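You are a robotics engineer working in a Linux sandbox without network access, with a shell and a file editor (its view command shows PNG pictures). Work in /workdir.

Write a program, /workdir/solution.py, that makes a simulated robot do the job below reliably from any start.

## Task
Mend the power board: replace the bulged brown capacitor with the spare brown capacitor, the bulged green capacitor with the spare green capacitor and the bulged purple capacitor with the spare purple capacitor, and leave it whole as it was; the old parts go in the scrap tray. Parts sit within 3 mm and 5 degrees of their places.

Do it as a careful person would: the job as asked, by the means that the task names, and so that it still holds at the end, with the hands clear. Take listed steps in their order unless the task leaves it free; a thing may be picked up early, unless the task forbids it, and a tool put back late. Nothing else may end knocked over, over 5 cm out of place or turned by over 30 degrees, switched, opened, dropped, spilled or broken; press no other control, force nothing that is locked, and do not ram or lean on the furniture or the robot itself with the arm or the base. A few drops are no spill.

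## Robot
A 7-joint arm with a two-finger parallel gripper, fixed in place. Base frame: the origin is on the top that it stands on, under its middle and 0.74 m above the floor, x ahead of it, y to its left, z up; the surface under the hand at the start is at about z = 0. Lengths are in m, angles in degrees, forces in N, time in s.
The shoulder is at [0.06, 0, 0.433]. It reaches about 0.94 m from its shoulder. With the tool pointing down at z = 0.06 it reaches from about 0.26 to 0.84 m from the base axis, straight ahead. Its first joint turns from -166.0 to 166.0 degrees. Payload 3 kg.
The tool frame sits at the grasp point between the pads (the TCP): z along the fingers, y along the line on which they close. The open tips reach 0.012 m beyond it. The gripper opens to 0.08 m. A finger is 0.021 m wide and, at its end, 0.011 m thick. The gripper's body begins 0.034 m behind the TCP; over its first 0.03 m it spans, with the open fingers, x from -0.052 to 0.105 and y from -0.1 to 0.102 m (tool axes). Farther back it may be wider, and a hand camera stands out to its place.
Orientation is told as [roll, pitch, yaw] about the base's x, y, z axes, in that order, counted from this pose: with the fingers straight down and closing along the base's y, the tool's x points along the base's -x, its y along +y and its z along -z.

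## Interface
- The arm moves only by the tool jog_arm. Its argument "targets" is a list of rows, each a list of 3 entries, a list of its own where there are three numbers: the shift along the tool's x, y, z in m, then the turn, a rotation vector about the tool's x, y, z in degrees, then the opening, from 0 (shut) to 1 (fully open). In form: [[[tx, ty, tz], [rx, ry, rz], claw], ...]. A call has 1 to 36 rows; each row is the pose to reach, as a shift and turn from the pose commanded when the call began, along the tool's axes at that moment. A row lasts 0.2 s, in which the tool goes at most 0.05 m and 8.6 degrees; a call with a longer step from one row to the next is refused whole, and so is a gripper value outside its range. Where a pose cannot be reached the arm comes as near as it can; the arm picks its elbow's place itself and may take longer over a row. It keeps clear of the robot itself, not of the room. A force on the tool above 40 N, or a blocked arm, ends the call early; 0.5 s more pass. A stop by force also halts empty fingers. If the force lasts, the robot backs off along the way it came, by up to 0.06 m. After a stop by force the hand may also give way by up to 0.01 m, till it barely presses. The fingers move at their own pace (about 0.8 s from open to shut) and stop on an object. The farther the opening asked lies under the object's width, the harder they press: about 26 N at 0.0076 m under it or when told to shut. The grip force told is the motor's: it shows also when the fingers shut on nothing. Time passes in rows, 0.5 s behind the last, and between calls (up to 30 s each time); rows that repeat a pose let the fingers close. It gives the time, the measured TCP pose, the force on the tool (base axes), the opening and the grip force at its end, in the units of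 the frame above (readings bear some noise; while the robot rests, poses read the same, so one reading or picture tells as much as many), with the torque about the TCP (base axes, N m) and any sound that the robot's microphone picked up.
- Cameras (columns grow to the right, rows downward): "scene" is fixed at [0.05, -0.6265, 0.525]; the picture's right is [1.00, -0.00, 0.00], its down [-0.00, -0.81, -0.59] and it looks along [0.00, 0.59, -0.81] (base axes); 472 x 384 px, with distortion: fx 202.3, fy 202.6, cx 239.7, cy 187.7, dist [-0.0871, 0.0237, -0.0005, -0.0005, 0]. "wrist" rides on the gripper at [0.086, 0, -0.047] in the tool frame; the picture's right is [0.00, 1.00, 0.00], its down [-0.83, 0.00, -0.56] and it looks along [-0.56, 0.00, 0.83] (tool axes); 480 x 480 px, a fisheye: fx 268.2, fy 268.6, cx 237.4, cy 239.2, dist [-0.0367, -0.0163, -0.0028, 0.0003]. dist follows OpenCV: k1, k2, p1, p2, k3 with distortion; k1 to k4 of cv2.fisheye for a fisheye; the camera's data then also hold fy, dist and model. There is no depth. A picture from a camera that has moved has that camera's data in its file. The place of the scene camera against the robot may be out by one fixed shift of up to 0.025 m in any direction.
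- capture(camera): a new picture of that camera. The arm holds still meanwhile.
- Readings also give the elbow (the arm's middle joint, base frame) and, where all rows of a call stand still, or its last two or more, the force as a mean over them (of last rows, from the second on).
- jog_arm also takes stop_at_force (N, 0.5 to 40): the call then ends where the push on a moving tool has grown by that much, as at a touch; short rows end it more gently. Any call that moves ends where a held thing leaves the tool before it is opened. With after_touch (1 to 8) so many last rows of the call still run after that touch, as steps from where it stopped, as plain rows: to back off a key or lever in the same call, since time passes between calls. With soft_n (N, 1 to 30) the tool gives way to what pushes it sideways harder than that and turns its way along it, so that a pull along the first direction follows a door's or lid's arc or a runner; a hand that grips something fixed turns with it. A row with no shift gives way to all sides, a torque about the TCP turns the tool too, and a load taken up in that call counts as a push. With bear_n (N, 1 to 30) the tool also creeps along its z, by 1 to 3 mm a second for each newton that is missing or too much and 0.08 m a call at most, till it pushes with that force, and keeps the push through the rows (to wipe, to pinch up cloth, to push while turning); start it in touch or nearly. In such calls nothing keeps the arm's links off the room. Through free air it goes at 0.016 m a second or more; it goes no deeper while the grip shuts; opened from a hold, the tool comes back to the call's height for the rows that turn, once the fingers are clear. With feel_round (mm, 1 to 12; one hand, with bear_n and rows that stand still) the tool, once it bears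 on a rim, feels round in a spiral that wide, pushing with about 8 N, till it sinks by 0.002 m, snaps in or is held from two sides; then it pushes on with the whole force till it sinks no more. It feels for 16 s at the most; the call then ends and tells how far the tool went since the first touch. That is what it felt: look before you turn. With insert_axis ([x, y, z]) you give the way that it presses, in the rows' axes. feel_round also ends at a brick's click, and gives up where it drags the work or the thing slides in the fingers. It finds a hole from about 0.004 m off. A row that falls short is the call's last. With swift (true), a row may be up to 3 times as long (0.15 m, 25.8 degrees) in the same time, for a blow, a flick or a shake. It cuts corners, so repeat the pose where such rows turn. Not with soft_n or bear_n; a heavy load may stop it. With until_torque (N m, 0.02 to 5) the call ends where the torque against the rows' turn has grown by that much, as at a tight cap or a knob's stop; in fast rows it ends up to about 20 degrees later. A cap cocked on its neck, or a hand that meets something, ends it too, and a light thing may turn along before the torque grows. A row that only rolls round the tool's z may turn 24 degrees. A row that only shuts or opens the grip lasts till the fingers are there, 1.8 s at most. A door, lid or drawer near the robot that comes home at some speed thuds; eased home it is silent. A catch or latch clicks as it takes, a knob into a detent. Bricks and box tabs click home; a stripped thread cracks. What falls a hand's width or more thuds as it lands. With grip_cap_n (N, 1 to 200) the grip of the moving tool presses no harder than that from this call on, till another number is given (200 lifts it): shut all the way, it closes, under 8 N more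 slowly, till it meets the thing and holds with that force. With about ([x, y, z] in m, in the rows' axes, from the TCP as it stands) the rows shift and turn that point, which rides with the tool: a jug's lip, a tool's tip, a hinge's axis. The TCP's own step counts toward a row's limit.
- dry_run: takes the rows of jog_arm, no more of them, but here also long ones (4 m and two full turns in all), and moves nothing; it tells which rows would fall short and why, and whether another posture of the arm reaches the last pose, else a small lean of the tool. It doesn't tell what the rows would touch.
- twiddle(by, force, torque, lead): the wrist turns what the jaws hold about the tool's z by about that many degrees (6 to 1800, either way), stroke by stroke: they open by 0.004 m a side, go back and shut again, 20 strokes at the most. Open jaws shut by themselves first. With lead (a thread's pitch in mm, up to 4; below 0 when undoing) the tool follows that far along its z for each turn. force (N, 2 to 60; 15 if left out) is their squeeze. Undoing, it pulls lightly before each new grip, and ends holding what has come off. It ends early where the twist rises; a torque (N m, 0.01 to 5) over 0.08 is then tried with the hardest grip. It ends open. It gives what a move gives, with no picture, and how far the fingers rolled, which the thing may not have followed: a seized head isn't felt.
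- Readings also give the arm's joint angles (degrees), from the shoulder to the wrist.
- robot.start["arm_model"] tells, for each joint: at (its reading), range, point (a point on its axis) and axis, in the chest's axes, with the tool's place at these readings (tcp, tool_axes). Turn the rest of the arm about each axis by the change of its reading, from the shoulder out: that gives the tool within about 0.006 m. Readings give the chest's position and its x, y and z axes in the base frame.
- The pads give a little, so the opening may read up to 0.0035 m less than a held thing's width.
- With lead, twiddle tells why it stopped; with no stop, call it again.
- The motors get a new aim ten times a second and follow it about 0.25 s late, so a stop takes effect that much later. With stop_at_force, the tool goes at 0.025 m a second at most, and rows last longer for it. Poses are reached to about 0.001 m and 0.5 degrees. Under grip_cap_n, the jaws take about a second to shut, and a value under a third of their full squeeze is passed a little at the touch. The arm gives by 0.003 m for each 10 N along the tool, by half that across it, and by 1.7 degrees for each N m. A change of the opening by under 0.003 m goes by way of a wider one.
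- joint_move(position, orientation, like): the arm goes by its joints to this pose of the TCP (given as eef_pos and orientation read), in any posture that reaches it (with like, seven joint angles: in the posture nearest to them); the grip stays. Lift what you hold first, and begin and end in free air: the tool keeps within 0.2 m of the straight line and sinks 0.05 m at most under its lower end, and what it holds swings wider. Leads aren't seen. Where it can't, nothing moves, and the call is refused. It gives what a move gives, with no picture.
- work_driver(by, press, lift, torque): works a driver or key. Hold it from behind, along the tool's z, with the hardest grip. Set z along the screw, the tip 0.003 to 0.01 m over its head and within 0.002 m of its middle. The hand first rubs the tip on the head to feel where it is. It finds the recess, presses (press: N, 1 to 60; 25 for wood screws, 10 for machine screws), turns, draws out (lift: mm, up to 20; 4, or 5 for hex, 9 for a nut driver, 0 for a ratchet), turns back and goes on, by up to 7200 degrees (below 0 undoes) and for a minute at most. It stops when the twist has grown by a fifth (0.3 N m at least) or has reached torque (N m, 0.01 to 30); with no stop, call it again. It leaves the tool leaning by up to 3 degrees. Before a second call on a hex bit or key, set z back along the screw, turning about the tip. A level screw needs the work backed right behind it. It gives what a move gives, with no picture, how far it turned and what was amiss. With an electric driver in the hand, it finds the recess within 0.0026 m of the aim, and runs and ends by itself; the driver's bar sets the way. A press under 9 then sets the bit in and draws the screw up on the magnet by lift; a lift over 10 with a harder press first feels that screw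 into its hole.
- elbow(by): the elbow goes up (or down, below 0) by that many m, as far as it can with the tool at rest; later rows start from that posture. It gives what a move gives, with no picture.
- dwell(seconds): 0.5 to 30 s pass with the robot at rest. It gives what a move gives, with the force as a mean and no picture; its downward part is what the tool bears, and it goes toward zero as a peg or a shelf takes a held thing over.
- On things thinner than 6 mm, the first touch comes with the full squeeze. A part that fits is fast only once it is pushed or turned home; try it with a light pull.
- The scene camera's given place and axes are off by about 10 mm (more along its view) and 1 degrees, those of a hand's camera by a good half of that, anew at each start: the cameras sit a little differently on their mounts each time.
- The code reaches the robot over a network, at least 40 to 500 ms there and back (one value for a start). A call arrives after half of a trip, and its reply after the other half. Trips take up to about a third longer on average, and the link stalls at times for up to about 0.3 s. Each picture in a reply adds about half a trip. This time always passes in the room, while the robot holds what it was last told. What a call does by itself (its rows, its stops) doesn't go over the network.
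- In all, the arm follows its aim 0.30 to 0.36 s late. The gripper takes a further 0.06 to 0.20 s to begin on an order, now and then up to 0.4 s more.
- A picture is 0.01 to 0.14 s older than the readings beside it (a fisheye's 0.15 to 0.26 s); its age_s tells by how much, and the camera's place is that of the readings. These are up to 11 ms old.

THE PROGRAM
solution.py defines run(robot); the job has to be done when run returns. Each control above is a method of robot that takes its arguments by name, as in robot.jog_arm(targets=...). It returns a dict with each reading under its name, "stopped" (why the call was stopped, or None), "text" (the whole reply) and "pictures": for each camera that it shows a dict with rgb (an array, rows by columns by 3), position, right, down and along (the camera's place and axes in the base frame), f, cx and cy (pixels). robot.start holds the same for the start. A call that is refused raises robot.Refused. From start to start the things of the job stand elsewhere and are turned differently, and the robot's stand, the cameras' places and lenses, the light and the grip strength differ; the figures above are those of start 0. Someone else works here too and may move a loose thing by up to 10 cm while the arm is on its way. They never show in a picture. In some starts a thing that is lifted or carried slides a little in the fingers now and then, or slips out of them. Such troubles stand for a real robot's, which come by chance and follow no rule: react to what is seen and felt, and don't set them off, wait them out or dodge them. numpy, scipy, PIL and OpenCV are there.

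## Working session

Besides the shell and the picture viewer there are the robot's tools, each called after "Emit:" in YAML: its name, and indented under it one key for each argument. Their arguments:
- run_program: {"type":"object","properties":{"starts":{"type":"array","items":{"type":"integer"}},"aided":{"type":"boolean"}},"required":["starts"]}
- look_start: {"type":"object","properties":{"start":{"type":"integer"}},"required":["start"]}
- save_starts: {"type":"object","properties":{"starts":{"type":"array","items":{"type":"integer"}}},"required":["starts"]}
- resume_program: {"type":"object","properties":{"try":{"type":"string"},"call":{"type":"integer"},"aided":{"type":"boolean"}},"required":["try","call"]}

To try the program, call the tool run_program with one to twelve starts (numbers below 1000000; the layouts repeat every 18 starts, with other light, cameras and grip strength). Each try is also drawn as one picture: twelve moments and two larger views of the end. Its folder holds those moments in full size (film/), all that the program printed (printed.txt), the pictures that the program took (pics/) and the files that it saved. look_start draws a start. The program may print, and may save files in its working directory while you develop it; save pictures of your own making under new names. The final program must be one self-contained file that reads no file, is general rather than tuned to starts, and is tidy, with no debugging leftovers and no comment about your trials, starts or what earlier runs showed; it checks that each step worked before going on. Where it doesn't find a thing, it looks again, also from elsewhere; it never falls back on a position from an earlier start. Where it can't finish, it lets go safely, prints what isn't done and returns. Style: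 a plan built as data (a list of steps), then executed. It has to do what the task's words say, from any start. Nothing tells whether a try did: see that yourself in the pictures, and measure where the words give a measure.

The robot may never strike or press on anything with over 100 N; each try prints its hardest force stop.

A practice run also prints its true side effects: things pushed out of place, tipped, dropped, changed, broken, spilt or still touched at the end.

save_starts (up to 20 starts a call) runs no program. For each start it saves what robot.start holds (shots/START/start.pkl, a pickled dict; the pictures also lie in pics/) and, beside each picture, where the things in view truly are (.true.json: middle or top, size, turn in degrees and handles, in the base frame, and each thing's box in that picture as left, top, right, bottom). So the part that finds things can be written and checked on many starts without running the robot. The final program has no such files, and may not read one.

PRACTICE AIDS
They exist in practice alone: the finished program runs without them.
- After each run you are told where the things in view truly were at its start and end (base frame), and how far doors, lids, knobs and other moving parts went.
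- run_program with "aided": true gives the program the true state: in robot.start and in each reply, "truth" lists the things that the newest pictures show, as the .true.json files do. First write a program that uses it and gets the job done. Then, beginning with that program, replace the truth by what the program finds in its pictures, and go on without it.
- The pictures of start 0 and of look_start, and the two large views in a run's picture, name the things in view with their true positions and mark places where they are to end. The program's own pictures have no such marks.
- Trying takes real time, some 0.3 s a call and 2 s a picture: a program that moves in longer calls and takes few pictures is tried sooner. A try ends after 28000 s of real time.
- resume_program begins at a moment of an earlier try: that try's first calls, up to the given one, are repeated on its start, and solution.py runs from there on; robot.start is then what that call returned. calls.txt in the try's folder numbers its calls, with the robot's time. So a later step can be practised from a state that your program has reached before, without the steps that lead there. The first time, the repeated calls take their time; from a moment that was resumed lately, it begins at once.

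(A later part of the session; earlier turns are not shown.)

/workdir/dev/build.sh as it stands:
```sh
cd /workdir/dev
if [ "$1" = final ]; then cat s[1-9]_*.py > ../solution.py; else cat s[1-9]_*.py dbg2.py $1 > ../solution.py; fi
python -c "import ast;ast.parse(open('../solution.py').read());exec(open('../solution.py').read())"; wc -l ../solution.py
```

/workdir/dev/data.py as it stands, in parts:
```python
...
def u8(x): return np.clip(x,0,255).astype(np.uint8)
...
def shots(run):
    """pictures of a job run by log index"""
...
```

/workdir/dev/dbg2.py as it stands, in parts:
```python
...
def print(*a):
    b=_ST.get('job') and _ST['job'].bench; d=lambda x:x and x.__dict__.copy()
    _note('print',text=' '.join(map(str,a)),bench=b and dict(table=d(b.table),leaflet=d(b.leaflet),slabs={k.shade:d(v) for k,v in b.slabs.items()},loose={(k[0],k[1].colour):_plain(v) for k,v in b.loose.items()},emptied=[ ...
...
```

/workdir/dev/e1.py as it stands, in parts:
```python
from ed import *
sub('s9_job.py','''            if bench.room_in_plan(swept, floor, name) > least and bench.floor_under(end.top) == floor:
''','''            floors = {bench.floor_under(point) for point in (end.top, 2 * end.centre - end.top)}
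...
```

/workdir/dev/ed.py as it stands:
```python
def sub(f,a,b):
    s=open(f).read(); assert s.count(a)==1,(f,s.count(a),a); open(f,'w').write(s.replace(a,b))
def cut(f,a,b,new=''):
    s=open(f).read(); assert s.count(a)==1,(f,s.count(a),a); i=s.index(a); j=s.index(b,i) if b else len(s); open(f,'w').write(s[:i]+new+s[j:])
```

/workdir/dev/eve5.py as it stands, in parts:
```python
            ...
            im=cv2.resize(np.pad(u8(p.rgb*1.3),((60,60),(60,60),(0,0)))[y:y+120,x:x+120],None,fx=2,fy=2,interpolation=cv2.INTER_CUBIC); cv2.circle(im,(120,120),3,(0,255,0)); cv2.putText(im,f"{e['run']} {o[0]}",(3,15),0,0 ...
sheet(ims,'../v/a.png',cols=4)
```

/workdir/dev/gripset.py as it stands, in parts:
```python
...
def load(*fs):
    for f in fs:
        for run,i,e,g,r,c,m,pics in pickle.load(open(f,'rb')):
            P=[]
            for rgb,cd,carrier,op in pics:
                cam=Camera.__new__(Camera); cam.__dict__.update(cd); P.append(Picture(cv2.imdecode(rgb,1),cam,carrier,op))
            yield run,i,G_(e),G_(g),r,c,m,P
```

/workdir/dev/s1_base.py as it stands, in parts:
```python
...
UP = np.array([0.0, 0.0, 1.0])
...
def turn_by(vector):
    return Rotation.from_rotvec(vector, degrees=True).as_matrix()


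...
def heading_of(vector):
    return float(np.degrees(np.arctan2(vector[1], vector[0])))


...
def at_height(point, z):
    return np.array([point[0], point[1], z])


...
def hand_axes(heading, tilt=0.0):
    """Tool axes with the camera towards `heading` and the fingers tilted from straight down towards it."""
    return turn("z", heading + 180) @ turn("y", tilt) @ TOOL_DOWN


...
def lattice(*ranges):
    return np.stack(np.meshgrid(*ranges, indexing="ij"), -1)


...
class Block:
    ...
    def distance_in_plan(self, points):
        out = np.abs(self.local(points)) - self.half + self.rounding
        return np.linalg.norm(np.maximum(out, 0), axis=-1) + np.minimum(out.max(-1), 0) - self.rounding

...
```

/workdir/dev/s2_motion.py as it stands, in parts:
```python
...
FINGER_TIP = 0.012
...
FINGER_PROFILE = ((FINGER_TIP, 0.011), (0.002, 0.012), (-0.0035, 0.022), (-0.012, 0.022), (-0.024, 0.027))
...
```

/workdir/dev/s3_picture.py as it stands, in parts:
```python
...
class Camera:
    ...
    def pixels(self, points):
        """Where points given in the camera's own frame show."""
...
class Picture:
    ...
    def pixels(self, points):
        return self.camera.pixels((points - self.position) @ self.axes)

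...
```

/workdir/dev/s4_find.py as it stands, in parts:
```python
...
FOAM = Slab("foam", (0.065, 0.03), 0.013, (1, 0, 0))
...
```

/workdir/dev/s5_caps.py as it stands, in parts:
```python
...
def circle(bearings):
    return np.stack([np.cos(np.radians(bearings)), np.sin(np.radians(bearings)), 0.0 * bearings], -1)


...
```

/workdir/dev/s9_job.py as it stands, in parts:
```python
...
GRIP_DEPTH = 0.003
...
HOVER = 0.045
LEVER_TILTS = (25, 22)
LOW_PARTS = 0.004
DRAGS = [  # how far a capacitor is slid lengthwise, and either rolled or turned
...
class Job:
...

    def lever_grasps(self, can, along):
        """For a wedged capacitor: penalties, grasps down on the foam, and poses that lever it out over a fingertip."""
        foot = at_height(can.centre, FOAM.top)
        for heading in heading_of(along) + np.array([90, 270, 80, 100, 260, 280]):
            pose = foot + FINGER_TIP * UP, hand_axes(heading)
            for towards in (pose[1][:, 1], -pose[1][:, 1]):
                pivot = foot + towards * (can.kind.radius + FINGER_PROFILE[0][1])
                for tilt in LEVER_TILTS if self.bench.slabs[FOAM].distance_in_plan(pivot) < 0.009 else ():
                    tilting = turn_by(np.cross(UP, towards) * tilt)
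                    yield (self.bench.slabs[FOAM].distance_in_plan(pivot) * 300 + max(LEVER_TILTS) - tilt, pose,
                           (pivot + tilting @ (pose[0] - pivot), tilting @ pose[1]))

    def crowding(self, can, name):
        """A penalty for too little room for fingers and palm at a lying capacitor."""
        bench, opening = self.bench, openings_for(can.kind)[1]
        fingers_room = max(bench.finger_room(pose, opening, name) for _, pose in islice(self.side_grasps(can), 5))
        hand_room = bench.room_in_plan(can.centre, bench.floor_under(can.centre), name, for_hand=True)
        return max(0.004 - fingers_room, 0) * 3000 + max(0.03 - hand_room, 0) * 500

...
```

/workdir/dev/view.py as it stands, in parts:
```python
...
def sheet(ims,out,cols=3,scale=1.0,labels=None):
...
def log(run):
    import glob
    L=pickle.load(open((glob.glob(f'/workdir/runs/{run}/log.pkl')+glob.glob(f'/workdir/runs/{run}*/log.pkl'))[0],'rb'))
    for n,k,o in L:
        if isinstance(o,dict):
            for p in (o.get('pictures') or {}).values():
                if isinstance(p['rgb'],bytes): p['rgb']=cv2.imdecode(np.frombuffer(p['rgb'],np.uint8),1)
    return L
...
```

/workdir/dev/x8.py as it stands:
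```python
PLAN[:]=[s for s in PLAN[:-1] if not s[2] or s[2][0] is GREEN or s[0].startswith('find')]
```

```bash
cd /workdir/dev && cat > lev2.py <<'EOF'
import pickle,sys,glob,numpy as np
np.set_printoptions(precision=1,suppress=True,linewidth=200)
for f in sorted(f for a in sys.argv[1:] for f in glob.glob(f'../runs/{a}*/log.pkl')):
    L=pickle.load(open(f,'rb')); print(f)
    for s,(n,k,o) in enumerate(L):
        if n=='note' and k.get('name')=='lever_out':
            for i in range(s-2,s+8):
                n,k,o=L[i]
                if n=='jog_arm':
                    T={t['name']:(np.array(t['centre'])*1000,t['yaw'],t['tilt']) for t in o['truth'] if t['name'] in('spare green capacitor','spares tray')}
                    print(i,np.array(o['eef_pos'])*1000,np.round(o['orientation']).astype(int),'F',np.array(o['contact_force']),f"op{o['opening']*1000:.1f}",*[f'{a} {b} {c} |' for a,b,c in T.values()],(o['stopped'] or '')[:40])
                elif n=='note' and k.get('name')=='track': print('  track',k['value'][0])
EOF
python lev2.py 056; python tr.py 056_start4005/ 200 400 -q | grep -v "dry:\|fit_rim\|track" | cut -c1-150
```

```text
../runs/056_start4005/log.pkl
202 [576.7  41.2  25. ] [ 0  0 82] F [-0.2 -0.5  0.1] op24.0 [576.  40.  22.] -63.0 1 | [607.   6.   6.] 2.0 0 | 
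203 [576.8  41.3  25.1] [ 0  0 82] F [0.3 0.2 0.3] op14.9 [577.  40.  23.] -60.0 0 | [608.   6.   7.] 2.0 0 | 
205 [582.   41.   31.1] [22  0 82] F [0.4 0.7 1.4] op14.6 [581.  40.  28.] -62.0 22 | [609.   5.   6.] 2.0 0 | stopped in row 7: the force on the tool 
206 [581.9  41.2  52.7] [22  0 82] F [ 0.3 -0.3 -0.5] op14.6 [581.  40.  50.] -62.0 22 | [609.   5.   7.] 2.0 0 | 
  track True
211 [577.4  41.1  70.1] [ 0  0 82] F [ 0.5  0.9 -0.5] op14.6 [577.  40.  67.] -60.0 0 | [609.   5.   7.] 2.0 0 | 
../runs/056_start4008/log.pkl
211 [ 382.1 -327.1   25. ] [ 0  0 35] F [-0.2 -0.2  0. ] op23.6 [ 382. -328.   23.] -107.0 5 | [ 395. -390.    6.] -45.0 0 | 
212 [ 381.  -327.5   24.9] [ 0  0 35] F [ 0.8 -0.3  0. ] op14.7 [ 381. -328.   23.] -109.0 0 | [ 393. -389.    6.] -44.0 0 | 
214 [ 386.  -331.8   31.8] [25  0 35] F [ 1.7 -0.6  0.7] op14.6 [ 385. -331.   28.] -106.0 25 | [ 395. -388.    6.] -44.0 0 | 
215 [ 385.2 -332.4   53.5] [25  0 35] F [ 0.1 -0.5 -0.1] op14.6 [ 384. -331.   50.] -106.0 25 | [ 394. -388.    7.] -44.0 0 | 
  track True
220 [ 381.6 -327.3   69.7] [ 0  0 35] F [-0.2  0.  -1.1] op14.6 [ 381. -327.   66.] -104.0 1 | [ 394. -388.    7.] -44.0 0 | 
../runs/056_start4023/log.pkl
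201 [576.2  40.3  25.2] [ 0  0 82] F [-0.1 -0.2 -0.3] op24.0 [576.  40.  23.] -70.0 1 | [607.   6.   7.] 2.0 0 | 
202 [576.1  40.3  25.1] [ 0  0 82] F [ 1.2  0.2 -0.2] op15.4 [576.  40.  23.] -70.0 1 | [607.   6.   7.] 2.0 0 | 
204 [585.8  39.6  35.6] [23  0 81] F [-0.5  0.1  7.5] op15.4 [584.  40.  30.] -70.0 21 | [610.   6.  10.] 1.0 3 | 
205 [583.3  39.2  53.2] [25  0 81] F [ 0.1  0.  -0.3] op15.2 [581.  40.  47.] -70.0 24 | [606.   7.  21.] 4.0 11 | 
  track False
210 [583.8  39.3  33. ] [24  0 81] F [-0.6  1.1  0.3] op15.2 [581.  40.  27.] -69.0 24 | [609.   7.   7.] 3.0 1 | 
263 [580.9  41.3  25.2] [ 0  0 82] F [-0.2 -0.4 -0.2] op24.1 [581.  41.  24.] -64.0 6 | [611.   7.   7.] 2.0 0 | 
264 [580.8  41.3  25.1] [ 0  0 82] F [-0.6 -0.2 -0.1] op15.1 [581.  41.  24.] -64.0 3 | [612.   6.   7.] 1.0 0 | 
266 [590.   40.6  34.3] [24  0 82] F [ 0.9 -1.   4.4] op14.8 [588.  41.  30.] -61.0 23 | [614.   6.   9.] 1.0 2 | 
267 [587.6  40.5  54.1] [25  0 82] F [ 0.1 -1.3  0.9] op14.9 [586.  41.  49.] -61.0 24 | [613.   6.   7.] 2.0 0 | 
  track True
272 [581.2  41.8  70. ] [ 0  0 82] F [-0.3 -0.2  0.7] op14.9 [581.  42.  65.] -59.0 3 | [613.   6.   7.] 2.0 0 | 
../runs/056_start4026/log.pkl
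213 [ 381.9 -326.1   25. ] [ 0  0 35] F [ 0.2  0.8 -0.1] op23.8 [ 382. -328.   23.] -107.0 5 | [ 395. -390.    7.] -45.0 0 | 
214 [ 381.8 -326.1   25. ] [ 0  0 35] F [0.9 0.2 0.6] op14.8 [ 381. -327.   23.] -105.0 0 | [ 394. -388.    7.] -44.0 0 | 
216 [ 385.4 -332.1   31.7] [25  0 35] F [ 1.1 -0.7 -0.3] op14.9 [ 384. -332.   29.] -106.0 25 | [ 395. -389.    6.] -42.0 0 | 
217 [ 385.6 -332.2   54.4] [25  0 35] F [ 0.7 -0.5  0.5] op14.9 [ 384. -332.   52.] -105.0 25 | [ 395. -389.    7.] -42.0 0 | 
  track True
222 [ 381.3 -327.7   70. ] [ 0  0 35] F [-1.2  0.1 -0.7] op14.9 [ 380. -329.   67.] -103.0 1 | [ 395. -389.    7.] -42.0 0 | 
200     fit_can (can(green [576.7  40.8  25.5] U) 0.8)
204 == lever_out (([583.5  39.8  31.9] (3, 3)))
205   c123 t140 jog_a  [582.   41.   31.1] [22  0 82] F [0.4 0.7 1.4] op14.6  stopped in row 7: the force on the tool passed its limit at 40 N (the 
212 == stand_spare_up (green)
215     locate_grip (grip([  0.5   0.2 -12.2] l1.5 r151.8) 0.538)
216     find_roll (grip([  0.5   0.2 -12.2] l1.5 r141.4) 0.763)
217 == turn_spare_for_socket (green)
218 == stand_in_foam ()
225     find_holes ([609.1   5.1  13. ] 0.38)
226     find_holes ([609.1   5.1  13. ] 0.258)
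227     find_holes ([566.8   3.1  13. ] 0.334)
228     find_holes ([566.9   3.   13. ] 0.492)
229     find_holes ([650.3   7.6  13. ] 0.371)
230     find_holes ([650.3   7.6  13. ] 0.255)
231 == plug (foam ((0 0) (0.04 0)) (0 180))
240     locate_grip (grip([  0.5   0.2 -12.2] l1.2 r141.4) 0.574)
241     find_roll (grip([  0.5   0.2 -12.2] l1.2 r141.3) 0.745)
245     locate_grip (grip([  0.5   0.1 -12.2] l1.2 r141.3) 0.583)
246     find_roll (grip([  0.5   0.1 -12.2] l1.2 r141.3) 0.746)
249     find_holes ([608.9   5.2  13. ] 0.778)
250 == push_in (([608.3   5.7  25.8] (3, 3)) foam)
255 == pick_up ((spare green))
276     fit_can (can(green [608.3   5.5  25.5] U) 0.483)
283     locate_grip (grip([ 0.1  0.1 -3. ] l0.9 r149.8) 0.554)
284     find_roll (grip([ 0.1  0.1 -3. ] l0.9 r149.8) 0.772)
285 == seat_spare (green)
286 == plug (board ((0.046 0.002)) (180))
296     locate_grip (grip([ 0.1  0.1 -3. ] l0.8 r149.8) 0.553)
297     find_roll (grip([ 0.1  0.1 -3. ] l0.8 r149.9) 0.777)
301     locate_grip (grip([ 0.1  0.1 -3. ] l0.8 r149.9) 0.595)
302     find_roll (grip([ 0.1  0.1 -3. ] l0.8 r149.9) 0.773)
305     find_holes ([345.7  86.4  29.8] 1)
306 == push_in (([345.6  86.6  51.8] (3, 3)) board)
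309   c185 t196 jog_a {'bear_n': 10, 'feel_round': 3} [345.7  86.6  52. ] [  0  -1 146] F [-0.7  0.4  1.2] op14.7 snap stopped in row 3: it sank and b
316     lid_at ([345.   86.7  54.8] 0.575)
317     top_tint (2,)
318 == check_polarity (green)
323     lid_at ([345.   86.8  54.8] 0.578)
324     top_tint (2,)
325     stripe_towards 0.181
326 >>> Done: seat the spare green capacitor
```

```bash
cd /workdir/dev && python - <<'EOF'
import pickle,numpy as np
for run,ids in (('056_start4023',(202,204,205,264,266,267)),('056_start4005',(203,205,206)),('056_start4008',(212,214,215)),('048_start2010',(396,398,399)),('048_start2007',(367,369,370))):
    L=pickle.load(open(f'/workdir/runs/{run}/log.pkl','rb'))
    for i in ids:
        n,k,o=L[i]; print(run,i,n,o['contact_force'],o['torque'],o['stopped'],o['joint angles'],len(k['targets']))
L=pickle.load(open(f'/workdir/runs/056_start4005/log.pkl','rb')); print(L[205][2]['text']); print(L[205][1])
EOF
ls ../runs/056_start4023/pics | sed -n 20,40p
```

```text
056_start4023 202 jog_arm [1.2, 0.2, -0.2] [-0.03, -0.02, 0.01] None [5.9, 45.4, -0.9, 124.7, 3.4, 10.1, -79.6] 1
056_start4023 204 jog_arm [-0.5, 0.1, 7.5] [-0.37, -0.76, 0.0] None [1.3, 49.4, 1.9, 106.2, 3.8, 47.5, -81.6] 7
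056_start4023 205 jog_arm [0.1, 0.0, -0.3] [-0.02, -0.02, -0.01] None [0.6, 47.4, 2.4, 106.6, 3.9, 50.7, -82.0] 11
056_start4023 264 jog_arm [-0.6, -0.2, -0.1] [0.03, 0.04, 0.0] None [7.3, 45.7, -1.7, 123.7, 7.0, 10.9, -82.4] 1
056_start4023 266 jog_arm [0.9, -1.0, 4.4] [-0.18, -0.42, -0.01] None [3.5, 50.1, -0.2, 104.9, 6.1, 48.4, -83.3] 7
056_start4023 267 jog_arm [0.1, -1.3, 0.9] [0.0, -0.01, -0.04] None [3.0, 47.6, 0.1, 105.9, 6.1, 51.1, -83.3] 11
056_start4005 203 jog_arm [0.3, 0.2, 0.3] [-0.05, 0.01, 0.04] None [7.7, 45.5, -2.0, 124.7, 7.2, 9.8, -82.8] 1
056_start4005 205 jog_arm [0.4, 0.7, 1.4] [-0.01, -0.02, 0.0] stopped in row 7: the force on the tool passed its limit at 40 N (the readings are from after the stop); the commanded pose is now the measured one [3.8, 49.3, -0.2, 107.5, 6.2, 45.5, -83.7] 7
056_start4005 206 jog_arm [0.3, -0.3, -0.5] [-0.03, 0.02, -0.01] None [3.7, 46.2, -0.2, 109.2, 5.9, 46.9, -83.5] 11
056_start4008 212 jog_arm [0.8, -0.3, 0.0] [-0.02, 0.03, 0.01] None [-42.7, 42.1, -0.9, 135.4, 9.8, 2.7, -88.2] 1
056_start4008 214 jog_arm [1.7, -0.6, 0.7] [-0.03, 0.0, -0.04] None [-44.3, 44.7, -1.8, 118.3, 7.5, 42.0, -87.5] 7
056_start4008 215 jog_arm [0.1, -0.5, -0.1] [0.0, 0.0, 0.0] None [-44.2, 41.4, -2.1, 119.9, 7.2, 43.7, -87.3] 11
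048_start2010 396 jog_arm [1.3, -0.5, 0.0] [0.02, -0.02, 0.03] None [-46.2, 40.2, 0.2, 136.6, -3.0, 3.2, -99.0] 1
048_start2010 398 jog_arm [-0.3, 0.0, 3.0] [-0.32, -0.31, -0.01] None [-41.1, 47.4, -2.3, 111.2, -4.0, 53.2, -95.3] 10
048_start2010 399 jog_arm [0.7, 0.0, 0.3] [-0.03, 0.01, 0.0] None [-41.2, 44.7, -2.3, 111.9, -4.0, 56.0, -95.6] 11
048_start2007 367 jog_arm [0.4, 0.3, 0.1] [0.01, 0.0, 0.0] None [4.7, 43.7, 0.0, 125.7, 0.8, 10.7, -88.6] 1
048_start2007 369 jog_arm [0.8, 0.3, 2.4] [-0.01, -0.27, 0.09] None [3.7, 54.4, 0.6, 95.4, 0.2, 62.6, -88.7] 9
048_start2007 370 jog_arm [-0.4, 0.5, 0.1] [-0.05, -0.05, 0.03] None [3.4, 51.9, 0.8, 96.6, 0.2, 64.6, -88.5] 11
t: 139.7
eef_pos: [0.582, 0.041, 0.0311]
orientation: [22.5, 0.2, 82.1]
contact_force: [0.4, 0.7, 1.4]
torque: [-0.01, -0.02, 0.0]
opening: 0.0146
grip_force: 45.2
joint angles: [3.8, 49.3, -0.2, 107.5, 6.2, 45.5, -83.7]
elbow: [0.3522, 0.0194, 0.5747]
joints allow a turn about the tool's z of: [230.0, -160.0]
chest position: [-0.0001, -0.0002, 0.433]
chest axes: [[1.0, 0.0, 0.0], [0.0, 1.0, 0.0], [0.0, 0.0, 1.0]]
stops so far: 1, the hardest at 40 N
stopped in row 7: the force on the tool passed its limit at 40 N (the readings are from after the stop); the commanded pose is now the measured one
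{'targets': [[[6.790074966549357e-18, -0.0009787958838845471, -0.0009864914882161578], [-3.5714285714285734, 3.6427597804401045e-17, -1.0978465166735147e-15], 0.0], [[-8.902293975582187e-18, -0.001957591767769203, -0.0019729829764323155], [-7.142857142857146, 7.9612753983213e-17, -7.225605948245321e-16], 0.0], [[-2.1393240633449688e-18, -0.00293638765165375, -0.0029594744646484735], [-10.714285714285719, 4.110567484097312e-17, -5.840711145171527e-16], 0.0], [[4.6778559575165256e-18, -0.003915183535538297, -0.003945965952864631], [-14.285714285714288, 9.592640063906548e-17, -2.925628923279156e-16], 0.0], [[1.1495035978378019e-17, -0.004893979419422844, -0.004932457441080785], [-17.85714285714286, 8.999279127045785e-17, -5.379197215286928e-16], 0.0], [[-4.2786481266899376e-18, -0.0058727753033075, -0.0059189489292969435], [-21.428571428571445, 2.640169052543802e-16, -2.5544063356322246e-15], 0.0], [[2.538531894171557e-18, -0.0068515711871920465, -0.006905440417513101], [-25.000000000000004, 2.5604174820503487e-16, -1.800299325569368e-15], 0.0]], 'call': 123}
047_wrist.png
051_wrist.json
051_wrist.png
057_wrist.json
057_wrist.png
062_wrist.json
062_wrist.png
066_wrist.json
066_wrist.png
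071_wrist.json
071_wrist.png
076_wrist.json
076_wrist.png
083_wrist.json
083_wrist.png
091_wrist.json
091_wrist.png
100_wrist.json
100_wrist.png
111_wrist.json
111_wrist.png
```

```bash
cd /workdir/dev && cat > t.py <<'EOF'
from data import *
ims=[]
G=shots('056_start4023/')
for i in G.ids[:3]+[i for i in G.ids if 195<i<220]:
    p=G[i]; im=u8(p.rgb*1.2).copy(); x,y=p.pixels(np.array([0.687,-0.010,0.02])).astype(int); cv2.circle(im,(x,y),4,(255,255,0),1); cv2.putText(im,f"{i}",(3,15),0,0.5,(0,255,255),1); ims.append(im)
sheet(ims,'../v/a.png',cols=3)
for i in (202,204,205): print([t for t in G.log[i][2]['truth'] if 'spare' in t['name']])
EOF
python t.py
```

```text
[{'name': 'spare brown capacitor', 'centre': [0.506, 0.004, 0.009], 'size': [0.018, 0.018, 0.038], 'yaw': -36.0, 'tilt': 90, 'foot_top_z': [-0.001, 0.019]}, {'name': 'spare green capacitor', 'centre': [0.576, 0.04, 0.023], 'size': [0.016, 0.016, 0.031], 'yaw': -70.0, 'tilt': 1, 'foot_top_z': [0.007, 0.038]}, {'name': 'spare purple capacitor', 'centre': [0.457, -0.018, 0.006], 'size': [0.013, 0.013, 0.027], 'yaw': -90.0, 'tilt': 90, 'foot_top_z': [-0.001, 0.014]}, {'name': 'spares tray', 'centre': [0.607, 0.006, 0.007], 'size': [0.14, 0.07, 0.013], 'yaw': 2.0, 'tilt': 0, 'foot_top_z': [0.0, 0.013]}]
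[{'name': 'spare brown capacitor', 'centre': [0.506, 0.004, 0.009], 'size': [0.018, 0.018, 0.038], 'yaw': -36.0, 'tilt': 90, 'foot_top_z': [-0.001, 0.019]}, {'name': 'spare green capacitor', 'centre': [0.584, 0.04, 0.03], 'size': [0.016, 0.016, 0.031], 'yaw': -70.0, 'tilt': 21, 'foot_top_z': [0.011, 0.048]}, {'name': 'spare purple capacitor', 'centre': [0.457, -0.018, 0.006], 'size': [0.013, 0.013, 0.027], 'yaw': -90.0, 'tilt': 90, 'foot_top_z': [-0.001, 0.014]}, {'name': 'spares tray', 'centre': [0.61, 0.006, 0.01], 'size': [0.14, 0.07, 0.013], 'yaw': 1.0, 'tilt': 3, 'foot_top_z': [0.0, 0.021]}]
[{'name': 'spare brown capacitor', 'centre': [0.506, 0.004, 0.009], 'size': [0.018, 0.018, 0.038], 'yaw': -36.0, 'tilt': 90, 'foot_top_z': [-0.001, 0.019]}, {'name': 'spare green capacitor', 'centre': [0.581, 0.04, 0.047], 'size': [0.016, 0.016, 0.031], 'yaw': -70.0, 'tilt': 24, 'foot_top_z': [0.028, 0.066]}, {'name': 'spare purple capacitor', 'centre': [0.457, -0.018, 0.006], 'size': [0.013, 0.013, 0.027], 'yaw': -90.0, 'tilt': 90, 'foot_top_z': [-0.001, 0.014]}, {'name': 'spares tray', 'centre': [0.606, 0.007, 0.021], 'size': [0.14, 0.07, 0.013], 'yaw': 4.0, 'tilt': 11, 'foot_top_z': [0.0, 0.043]}]
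```

View /workdir/v/a.png

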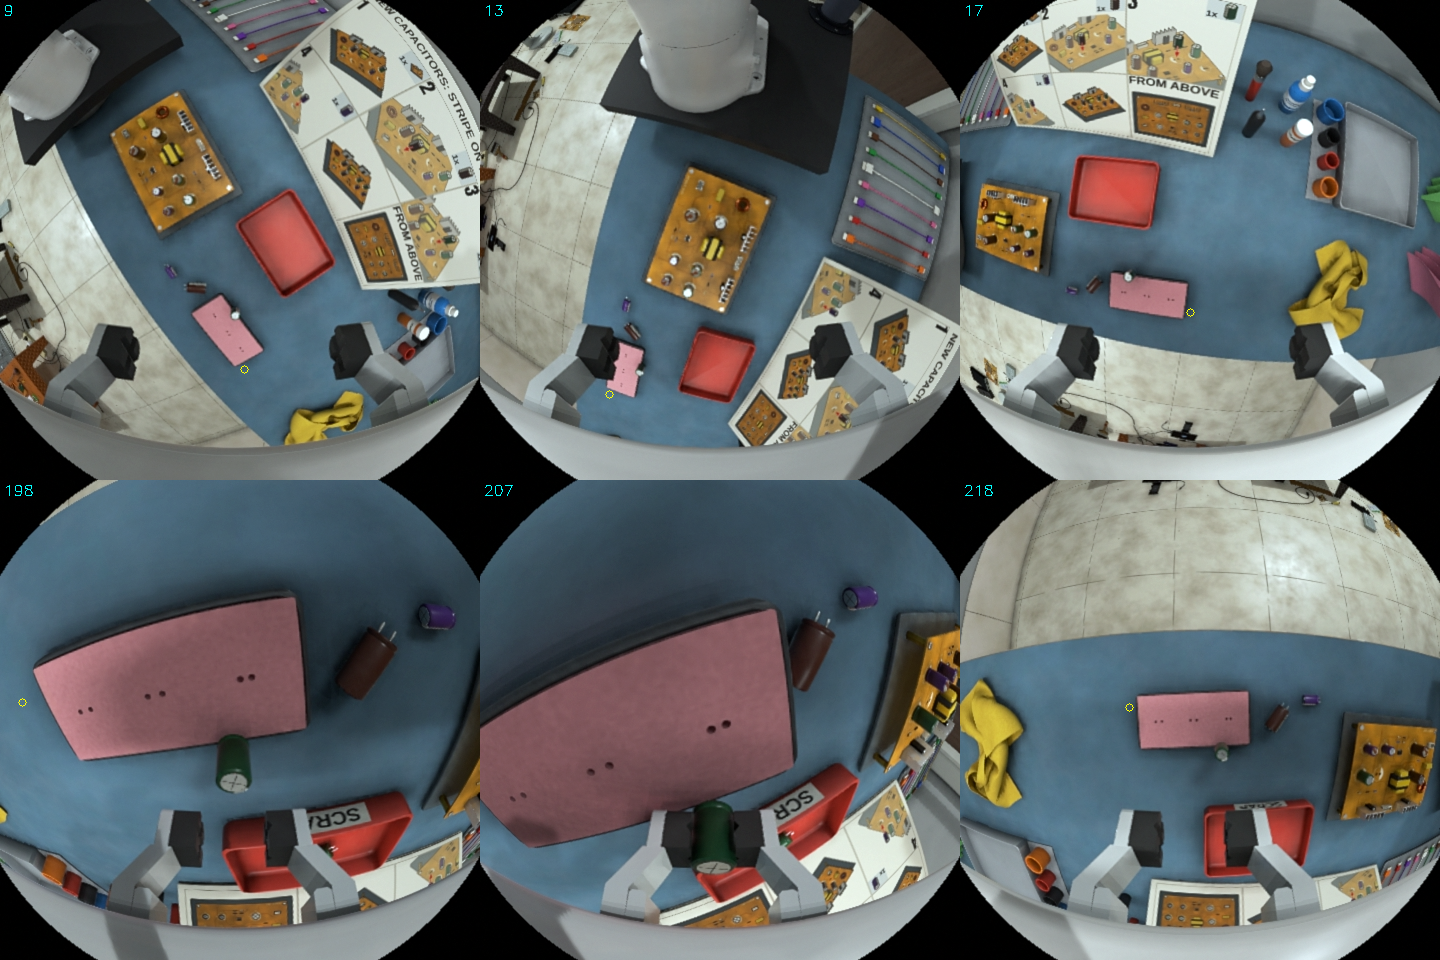

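```bash
cd /workdir/dev && python - <<'EOF'
from ed import *
f='s9_job.py'
sub(f,"LEVER_TILTS = (25, 22)\n","")
cut(f,'    def lever_grasps(self, can, along):','    def crowding','''    def lever_grasps(self, can, along):
        """For a wedged capacitor: penalties, grasps that close along the rim, and the poses that lever it out.

        Held by its top, it is tilted over the edge of its foot; held low, it needs less tilt, over a fingertip."""
        foot, radius, finger = at_height(can.centre, FOAM.top), can.kind.radius, FINGER_PROFILE[0][1]
        for penalty, height, reach, tilt in ((0, can.kind.length - GRIP_DEPTH, radius, 33),
                                             (2, FINGER_TIP, radius + finger, 26), (4, FINGER_TIP, radius + finger, 23)):
            for side, slant in lattice([90, 270], [0, -10, 10]).reshape(-1, 2):
                position, axes = foot + height * UP, hand_axes(heading_of(along) + side + slant)
                for towards in (axes[:, 1], -axes[:, 1]):
                    if self.bench.slabs[FOAM].distance_in_plan(foot + towards * 0.024) < 0.011:
                        pivot, tilting = foot + towards * reach, turn_by(np.cross(UP, towards) * tilt)
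                        yield (penalty + abs(slant) / 10 + self.arm.random.uniform(0, 1), (position, axes),
                               (pivot + tilting @ (position - pivot), tilting @ axes))

''')
EOF
awk 'length>120{print FILENAME": "FNR}' s[1-9]_*.py; sh build.sh x8.py
```

```text
s9_job.py: 189
2077 ../solution.py
```

Emit:
run_program:
  starts: [4044,4062,4080,4098,4116,4134,4041,4059]
  aided: true

```text
start 4044: the program ran to its end; ended at 317 s after 222 calls; force stops 0; side effects: none; picture: runs/057_start4044/film.png
truly, at the start (base frame, m): dead power board middle [0.276, -0.156, 0.031], turned -77.0 degrees; spare brown capacitor middle [0.419, -0.527, 0.009], turned 133.0 degrees; spare green capacitor middle [0.382, -0.328, 0.023], turned -107.0 degrees; spare purple capacitor middle [0.43, -0.353, 0.006], turned -4.0 degrees; bulged brown capacitor middle [0.234, -0.135, 0.045], turned -77.0 degrees; bulged green capacitor middle [0.289, -0.2, 0.041], turned -77.0 degrees; bulged purple capacitor middle [0.259, -0.242, 0.039], turned -77.0 degrees; scrap top [0.517, -0.274, 0.004], turned -32.0 degrees; spares tray middle [0.395, -0.39, 0.007], turned -45.0 degrees
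truly, at the end (base frame, m): dead power board middle [0.276, -0.156, 0.031], turned -77.0 degrees; spare brown capacitor middle [0.419, -0.527, 0.009], turned 133.0 degrees; spare green capacitor middle [0.289, -0.201, 0.04], turned -77.0 degrees; spare purple capacitor middle [0.43, -0.354, 0.007], turned -170.0 degrees; bulged green capacitor middle [0.527, -0.277, 0.012], turned -104.0 degrees; bulged purple capacitor middle [0.259, -0.242, 0.039], turned -77.0 degrees; scrap top [0.517, -0.274, 0.004], turned -32.0 degrees; spares tray middle [0.401, -0.392, 0.007], turned -38.0 degrees; scrap tray middle [0.517, -0.274, 0.014], turned -32.0 degrees; orange plug middle [0.385, 0.079, 0.009], turned -45.0 degrees; repair leaflet middle [0.618, -0.059, 0.133], turned -53.0 degrees; pink plug middle [0.31, 0.153, 0.009], turned -45.0 degrees; white plug middle [0.286, 0.178, 0.009], turned -45.0 degrees; orange lead middle [0.465, 0.159, 0.006]; green plug middle [0.261, 0.203, 0.009], turned -45.0 degrees; red lead middle [0.44, 0.184, 0.006]
7 of 7 cpu 21 MB 260 ['the spare green capacitor does not come out of the foam']

start 4062: the program ran to its end; ended at 569 s after 449 calls; force stops 0; side effects: none; picture: runs/057_start4062/film.png
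truly, at the start (base frame, m): dead power board middle [0.276, -0.156, 0.031], turned -77.0 degrees; spare brown capacitor middle [0.419, -0.527, 0.009], turned 133.0 degrees; spare green capacitor middle [0.382, -0.328, 0.023], turned -107.0 degrees; spare purple capacitor middle [0.43, -0.353, 0.006], turned -4.0 degrees; bulged brown capacitor middle [0.234, -0.135, 0.045], turned -77.0 degrees; bulged green capacitor middle [0.289, -0.2, 0.041], turned -77.0 degrees; bulged purple capacitor middle [0.259, -0.242, 0.039], turned -77.0 degrees; scrap top [0.517, -0.274, 0.004], turned -32.0 degrees; repair leaflet middle [0.618, -0.059, 0.133], turned -53.0 degrees; orange plug middle [0.385, 0.079, 0.009], turned -45.0 degrees; red plug middle [0.36, 0.104, 0.009], turned -45.0 degrees; orange lead middle [0.465, 0.159, 0.006]; purple plug middle [0.335, 0.129, 0.009], turned -45.0 degrees; red lead middle [0.44, 0.184, 0.006]; purple lead middle [0.415, 0.209, 0.006]; pink plug middle [0.31, 0.153, 0.009], turned -45.0 degrees
truly, at the end (base frame, m): dead power board middle [0.276, -0.156, 0.031], turned -77.0 degrees; spare brown capacitor middle [0.419, -0.527, 0.009], turned 133.0 degrees; spare green capacitor middle [0.401, -0.301, 0.008], turned -124.0 degrees; spare purple capacitor middle [0.371, -0.312, 0.006], turned -26.0 degrees; bulged brown capacitor middle [0.234, -0.135, 0.045], turned -77.0 degrees; bulged green capacitor middle [0.504, -0.271, 0.012], turned 77.0 degrees; bulged purple capacitor middle [0.259, -0.242, 0.039], turned -77.0 degrees; scrap top [0.517, -0.274, 0.004], turned -32.0 degrees; spares tray middle [0.399, -0.395, 0.007], turned -39.0 degrees; scrap tray middle [0.517, -0.274, 0.014], turned -32.0 degrees; repair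 leaflet middle [0.618, -0.059, 0.133], turned -53.0 degrees; dust blower middle [0.741, -0.298, 0.059], turned 135.0 degrees; dusting brush middle [0.787, -0.245, 0.065], turned 135.0 degrees; orange plug middle [0.385, 0.079, 0.009], turned -45.0 degrees; swab tube middle [0.791, -0.348, 0.047], turned -45.0 degrees; red plug middle [0.36, 0.104, 0.009], turned -45.0 degrees
6 of 7 cpu 57 MB 283 ['the spare green capacitor does not come out of the foam', 'the spare green capacitor could not be grasped', 'the spare green capacitor could not be grasped', 'the spare green capacitor could not be grasped', 'the spare green capacitor could not be grasped', 'the spare green capacitor could not be grasped', 'the spare green capacitor could not be grasped', 'the spare green capacitor could not be grasped', 'the spare green capacitor could not be grasped', 'the spare green capacitor could not be grasped', 'the spare green capacitor could not be grasped', 'the spare green capacitor could not be grasped', 'Not done: seat the spare green capacitor']

start 4080: the program ran to its end; ended at 272 s after 229 calls; force stops 0; side effects: none; picture: runs/057_start4080/film.png
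truly, at the start (base frame, m): dead power board middle [0.276, -0.156, 0.031], turned -77.0 degrees; spare brown capacitor middle [0.419, -0.527, 0.009], turned 133.0 degrees; spare green capacitor middle [0.382, -0.328, 0.023], turned -107.0 degrees; spare purple capacitor middle [0.43, -0.353, 0.006], turned -4.0 degrees; bulged brown capacitor middle [0.234, -0.135, 0.045], turned -77.0 degrees; bulged green capacitor middle [0.289, -0.2, 0.041], turned -77.0 degrees; bulged purple capacitor middle [0.259, -0.242, 0.039], turned -77.0 degrees; scrap top [0.517, -0.274, 0.004], turned -32.0 degrees; scrap tray middle [0.517, -0.274, 0.014], turned -32.0 degrees; repair leaflet middle [0.618, -0.059, 0.133], turned -53.0 degrees; spares tray middle [0.395, -0.39, 0.007], turned -45.0 degrees; dust blower middle [0.741, -0.298, 0.059], turned 135.0 degrees; dusting brush middle [0.787, -0.245, 0.065], turned 135.0 degrees; orange plug middle [0.385, 0.079, 0.009], turned -45.0 degrees; red plug middle [0.36, 0.104, 0.009], turned -45.0 degrees; swab tube middle [0.791, -0.348, 0.047], turned -45.0 degrees
truly, at the end (base frame, m): dead power board middle [0.276, -0.156, 0.031], turned -77.0 degrees; spare brown capacitor middle [0.419, -0.527, 0.009], turned 133.0 degrees; spare green capacitor middle [0.289, -0.201, 0.04], turned -77.0 degrees; spare purple capacitor middle [0.507, -0.374, 0.007], turned 4.0 degrees; bulged brown capacitor middle [0.234, -0.135, 0.045], turned -77.0 degrees; bulged green capacitor middle [0.5, -0.268, 0.012], turned -104.0 degrees; bulged purple capacitor middle [0.259, -0.242, 0.039], turned -77.0 degrees; scrap top [0.517, -0.274, 0.004], turned -32.0 degrees; spares tray middle [0.401, -0.389, 0.007], turned -42.0 degrees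; scrap tray middle [0.517, -0.274, 0.014], turned -32.0 degrees; repair leaflet middle [0.618, -0.059, 0.133], turned -53.0 degrees
7 of 7 cpu 22 MB 258 ['the spare green capacitor does not come out of the foam']

start 4098: the program ran to its end; ended at 182 s after 159 calls; force stops 0; side effects: none; picture: runs/057_start4098/film.png
truly, at the start (base frame, m): dead power board middle [0.276, -0.156, 0.031], turned -77.0 degrees; spare brown capacitor middle [0.419, -0.527, 0.009], turned 133.0 degrees; spare green capacitor middle [0.382, -0.328, 0.023], turned -107.0 degrees; spare purple capacitor middle [0.43, -0.353, 0.006], turned -4.0 degrees; bulged brown capacitor middle [0.234, -0.135, 0.045], turned -77.0 degrees; bulged green capacitor middle [0.289, -0.2, 0.041], turned -77.0 degrees; bulged purple capacitor middle [0.259, -0.242, 0.039], turned -77.0 degrees; scrap top [0.517, -0.274, 0.004], turned -32.0 degrees; spares tray middle [0.395, -0.39, 0.007], turned -45.0 degrees; scrap tray middle [0.517, -0.274, 0.014], turned -32.0 degrees
truly, at the end (base frame, m): dead power board middle [0.276, -0.156, 0.031], turned -77.0 degrees; spare brown capacitor middle [0.419, -0.527, 0.009], turned 133.0 degrees; spare green capacitor middle [0.289, -0.201, 0.04], turned -77.0 degrees; spare purple capacitor middle [0.43, -0.353, 0.006], turned -4.0 degrees; bulged brown capacitor middle [0.234, -0.135, 0.045], turned -77.0 degrees; bulged green capacitor middle [0.531, -0.279, 0.012], turned -104.0 degrees; bulged purple capacitor middle [0.259, -0.242, 0.039], turned -77.0 degrees; scrap top [0.517, -0.274, 0.004], turned -32.0 degrees; spares tray middle [0.394, -0.389, 0.007], turned -43.0 degrees; scrap tray middle [0.517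, -0.274, 0.014], turned -32.0 degrees; orange plug middle [0.385, 0.079, 0.009], turned -45.0 degrees; red plug middle [0.36, 0.104, 0.009], turned -45.0 degrees; purple plug middle [0.335, 0.129, 0.009], turned -45.0 degrees; repair leaflet middle [0.618, -0.059, 0.133], turned -53.0 degrees; pink plug middle [0.31, 0.153, 0.009], turned -45.0 degrees; orange lead middle [0.465, 0.159, 0.006]
7 of 7 cpu 16 MB 257 []

start 4116: the program ran to its end; ended at 251 s after 219 calls; force stops 0; side effects: none; picture: runs/057_start4116/film.png
truly, at the start (base frame, m): dead power board middle [0.276, -0.156, 0.031], turned -77.0 degrees; spare brown capacitor middle [0.419, -0.527, 0.009], turned 133.0 degrees; spare green capacitor middle [0.382, -0.328, 0.023], turned -107.0 degrees; spare purple capacitor middle [0.43, -0.353, 0.006], turned -4.0 degrees; bulged brown capacitor middle [0.234, -0.135, 0.045], turned -77.0 degrees; bulged green capacitor middle [0.289, -0.2, 0.041], turned -77.0 degrees; bulged purple capacitor middle [0.259, -0.242, 0.039], turned -77.0 degrees; scrap top [0.517, -0.274, 0.004], turned -32.0 degrees; repair leaflet middle [0.618, -0.059, 0.133], turned -53.0 degrees; scrap tray middle [0.517, -0.274, 0.014], turned -32.0 degrees; spares tray middle [0.395, -0.39, 0.007], turned -45.0 degrees; orange plug middle [0.385, 0.079, 0.009], turned -45.0 degrees; dust blower middle [0.741, -0.298, 0.059], turned 135.0 degrees; dusting brush middle [0.787, -0.245, 0.065], turned 135.0 degrees; red plug middle [0.36, 0.104, 0.009], turned -45.0 degrees; orange lead middle [0.465, 0.159, 0.006]
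truly, at the end (base frame, m): dead power board middle [0.276, -0.156, 0.031], turned -77.0 degrees; spare brown capacitor middle [0.419, -0.527, 0.009], turned 133.0 degrees; spare green capacitor middle [0.289, -0.201, 0.04], turned -77.0 degrees; spare purple capacitor middle [0.43, -0.353, 0.006], turned -4.0 degrees; bulged brown capacitor middle [0.234, -0.135, 0.045], turned -77.0 degrees; bulged green capacitor middle [0.531, -0.275, 0.012], turned -104.0 degrees; bulged purple capacitor middle [0.26, -0.242, 0.039], turned -77.0 degrees; scrap top [0.517, -0.274, 0.004], turned -32.0 degrees; spares tray middle [0.394, -0.391, 0.007], turned -44.0 degrees; scrap tray middle [0.517, -0.274, 0.014], turned -32.0 degrees; orange plug middle [0.385, 0.079, 0.009], turned -45.0 degrees; repair leaflet middle [0.618, -0.059, 0.133], turned -53.0 degrees; red plug middle [0.36, 0.104, 0.009], turned -45.0 degrees; purple plug middle [0.335, 0.129, 0.009], turned -45.0 degrees; pink plug middle [0.31, 0.153, 0.009], turned -45.0 degrees; white plug middle [0.286, 0.178, 0.009], turned -45.0 degrees
7 of 7 cpu 21 MB 264 []

start 4134: the program ran to its end; ended at 194 s after 158 calls; force stops 0; side effects: none; picture: runs/057_start4134/film.png
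truly, at the start (base frame, m): dead power board middle [0.276, -0.156, 0.031], turned -77.0 degrees; spare brown capacitor middle [0.419, -0.527, 0.009], turned 133.0 degrees; spare green capacitor middle [0.382, -0.328, 0.023], turned -107.0 degrees; spare purple capacitor middle [0.43, -0.353, 0.006], turned -4.0 degrees; bulged brown capacitor middle [0.234, -0.135, 0.045], turned -77.0 degrees; bulged green capacitor middle [0.289, -0.2, 0.041], turned -77.0 degrees; bulged purple capacitor middle [0.259, -0.242, 0.039], turned -77.0 degrees; scrap top [0.517, -0.274, 0.004], turned -32.0 degrees; repair leaflet middle [0.618, -0.059, 0.133], turned -53.0 degrees; orange plug middle [0.385, 0.079, 0.009], turned -45.0 degrees; red plug middle [0.36, 0.104, 0.009], turned -45.0 degrees; orange lead middle [0.465, 0.159, 0.006]; red lead middle [0.44, 0.184, 0.006]; purple plug middle [0.335, 0.129, 0.009], turned -45.0 degrees; purple lead middle [0.415, 0.209, 0.006]; pink plug middle [0.31, 0.153, 0.009], turned -45.0 degrees
truly, at the end (base frame, m): dead power board middle [0.276, -0.156, 0.031], turned -77.0 degrees; spare brown capacitor middle [0.419, -0.527, 0.009], turned 133.0 degrees; spare green capacitor middle [0.289, -0.201, 0.04], turned -77.0 degrees; spare purple capacitor middle [0.43, -0.353, 0.006], turned -4.0 degrees; bulged brown capacitor middle [0.234, -0.135, 0.045], turned -77.0 degrees; bulged green capacitor middle [0.533, -0.277, 0.012], turned -105.0 degrees; bulged purple capacitor middle [0.259, -0.242, 0.039], turned -77.0 degrees; scrap top [0.517, -0.274, 0.004], turned -32.0 degrees; spares tray middle [0.394, -0.389, 0.007], turned -44.0 degrees; scrap tray middle [0.517, -0.274, 0.014], turned -32.0 degrees; orange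 plug middle [0.385, 0.079, 0.009], turned -45.0 degrees; red plug middle [0.36, 0.104, 0.009], turned -45.0 degrees; purple plug middle [0.335, 0.129, 0.009], turned -45.0 degrees; repair leaflet middle [0.618, -0.059, 0.133], turned -53.0 degrees; pink plug middle [0.31, 0.153, 0.009], turned -45.0 degrees; white plug middle [0.286, 0.178, 0.009], turned -45.0 degrees
7 of 7 cpu 16 MB 258 []

start 4041: the program ran to its end; ended at 197 s after 149 calls; force stops 0; side effects: none; picture: runs/057_start4041/film.png
truly, at the start (base frame, m): dead power board middle [0.3, 0.088, 0.031], turned -4.0 degrees; spare brown capacitor middle [0.506, 0.004, 0.009], turned -36.0 degrees; spare green capacitor middle [0.576, 0.04, 0.023], turned -70.0 degrees; spare purple capacitor middle [0.457, -0.018, 0.006], turned -90.0 degrees; bulged brown capacitor middle [0.268, 0.054, 0.045], turned -4.0 degrees; bulged green capacitor middle [0.346, 0.086, 0.041], turned -4.0 degrees; bulged purple capacitor middle [0.377, 0.046, 0.039], turned -4.0 degrees; scrap top [0.525, 0.175, 0.004], turned 0.0 degrees; spares tray middle [0.607, 0.006, 0.007], turned 2.0 degrees
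truly, at the end (base frame, m): dead power board middle [0.3, 0.088, 0.031], turned -4.0 degrees; spare brown capacitor middle [0.506, 0.004, 0.009], turned -36.0 degrees; spare green capacitor middle [0.346, 0.086, 0.04], turned -4.0 degrees; spare purple capacitor middle [0.457, -0.018, 0.006], turned -90.0 degrees; bulged brown capacitor middle [0.268, 0.054, 0.045], turned -4.0 degrees; bulged green capacitor middle [0.559, 0.181, 0.012], turned -61.0 degrees; bulged purple capacitor middle [0.377, 0.046, 0.039], turned -4.0 degrees; scrap top [0.525, 0.175, 0.004], turned 0.0 degrees; scrap tray middle [0.525, 0.175, 0.014], turned 0.0 degrees; spares tray middle [0.605, 0.006, 0.007], turned 1.0 degrees; orange plug middle [0.216, 0.328, 0.009], turned 0.0 degrees; repair leaflet middle [0.481, 0.37, 0.133], turned -5.0 degrees; pink plug middle [0.111, 0.328, 0.009], turned 0.0 degrees; white plug middle [0.076, 0.328, 0.009], turned 0.0 degrees; orange lead middle [0.216, 0.441, 0.006]; green plug middle [0.041, 0.328, 0.009], turned 0.0 degrees
7 of 7 cpu 15 MB 257 []

start 4059: the program ran to its end; ended at 269 s after 249 calls; force stops 0; side effects: none; picture: runs/057_start4059/film.png
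truly, at the start (base frame, m): dead power board middle [0.3, 0.088, 0.031], turned -4.0 degrees; spare brown capacitor middle [0.506, 0.004, 0.009], turned -36.0 degrees; spare green capacitor middle [0.576, 0.041, 0.023], turned -70.0 degrees; spare purple capacitor middle [0.457, -0.017, 0.006], turned -90.0 degrees; bulged brown capacitor middle [0.267, 0.054, 0.045], turned -4.0 degrees; bulged green capacitor middle [0.346, 0.086, 0.041], turned -4.0 degrees; bulged purple capacitor middle [0.377, 0.046, 0.039], turned -4.0 degrees; scrap top [0.525, 0.175, 0.004], turned 0.0 degrees; spares tray middle [0.607, 0.006, 0.007], turned 2.0 degrees; scrap tray middle [0.525, 0.175, 0.014], turned 0.0 degrees
truly, at the end (base frame, m): dead power board middle [0.3, 0.088, 0.031], turned -4.0 degrees; spare brown capacitor middle [0.506, 0.004, 0.009], turned -36.0 degrees; spare green capacitor middle [0.346, 0.086, 0.04], turned -4.0 degrees; spare purple capacitor middle [0.457, -0.017, 0.006], turned -90.0 degrees; bulged brown capacitor middle [0.267, 0.054, 0.045], turned -4.0 degrees; bulged green capacitor middle [0.523, 0.186, 0.012], turned -59.0 degrees; bulged purple capacitor middle [0.377, 0.046, 0.039], turned -4.0 degrees; scrap top [0.525, 0.175, 0.004], turned 0.0 degrees; scrap tray middle [0.525, 0.175, 0.014], turned 0.0 degrees; orange plug middle [0.216, 0.328, 0.009], turned 0.0 degrees; spares tray middle [0.61, 0.007, 0.007], turned 4.0 degrees; repair leaflet middle [0.481, 0.37, 0.133], turned -5.0 degrees; pink plug middle [0.111, 0.328, 0.009], turned 0.0 degrees; white plug middle [0.076, 0.328, 0.009], turned 0.0 degrees; orange lead middle [0.216, 0.441, 0.006]; green plug middle [0.041, 0.328, 0.009], turned 0.0 degrees
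7 of 7 cpu 25 MB 265 ['the spare green capacitor does not come out of the foam']
```

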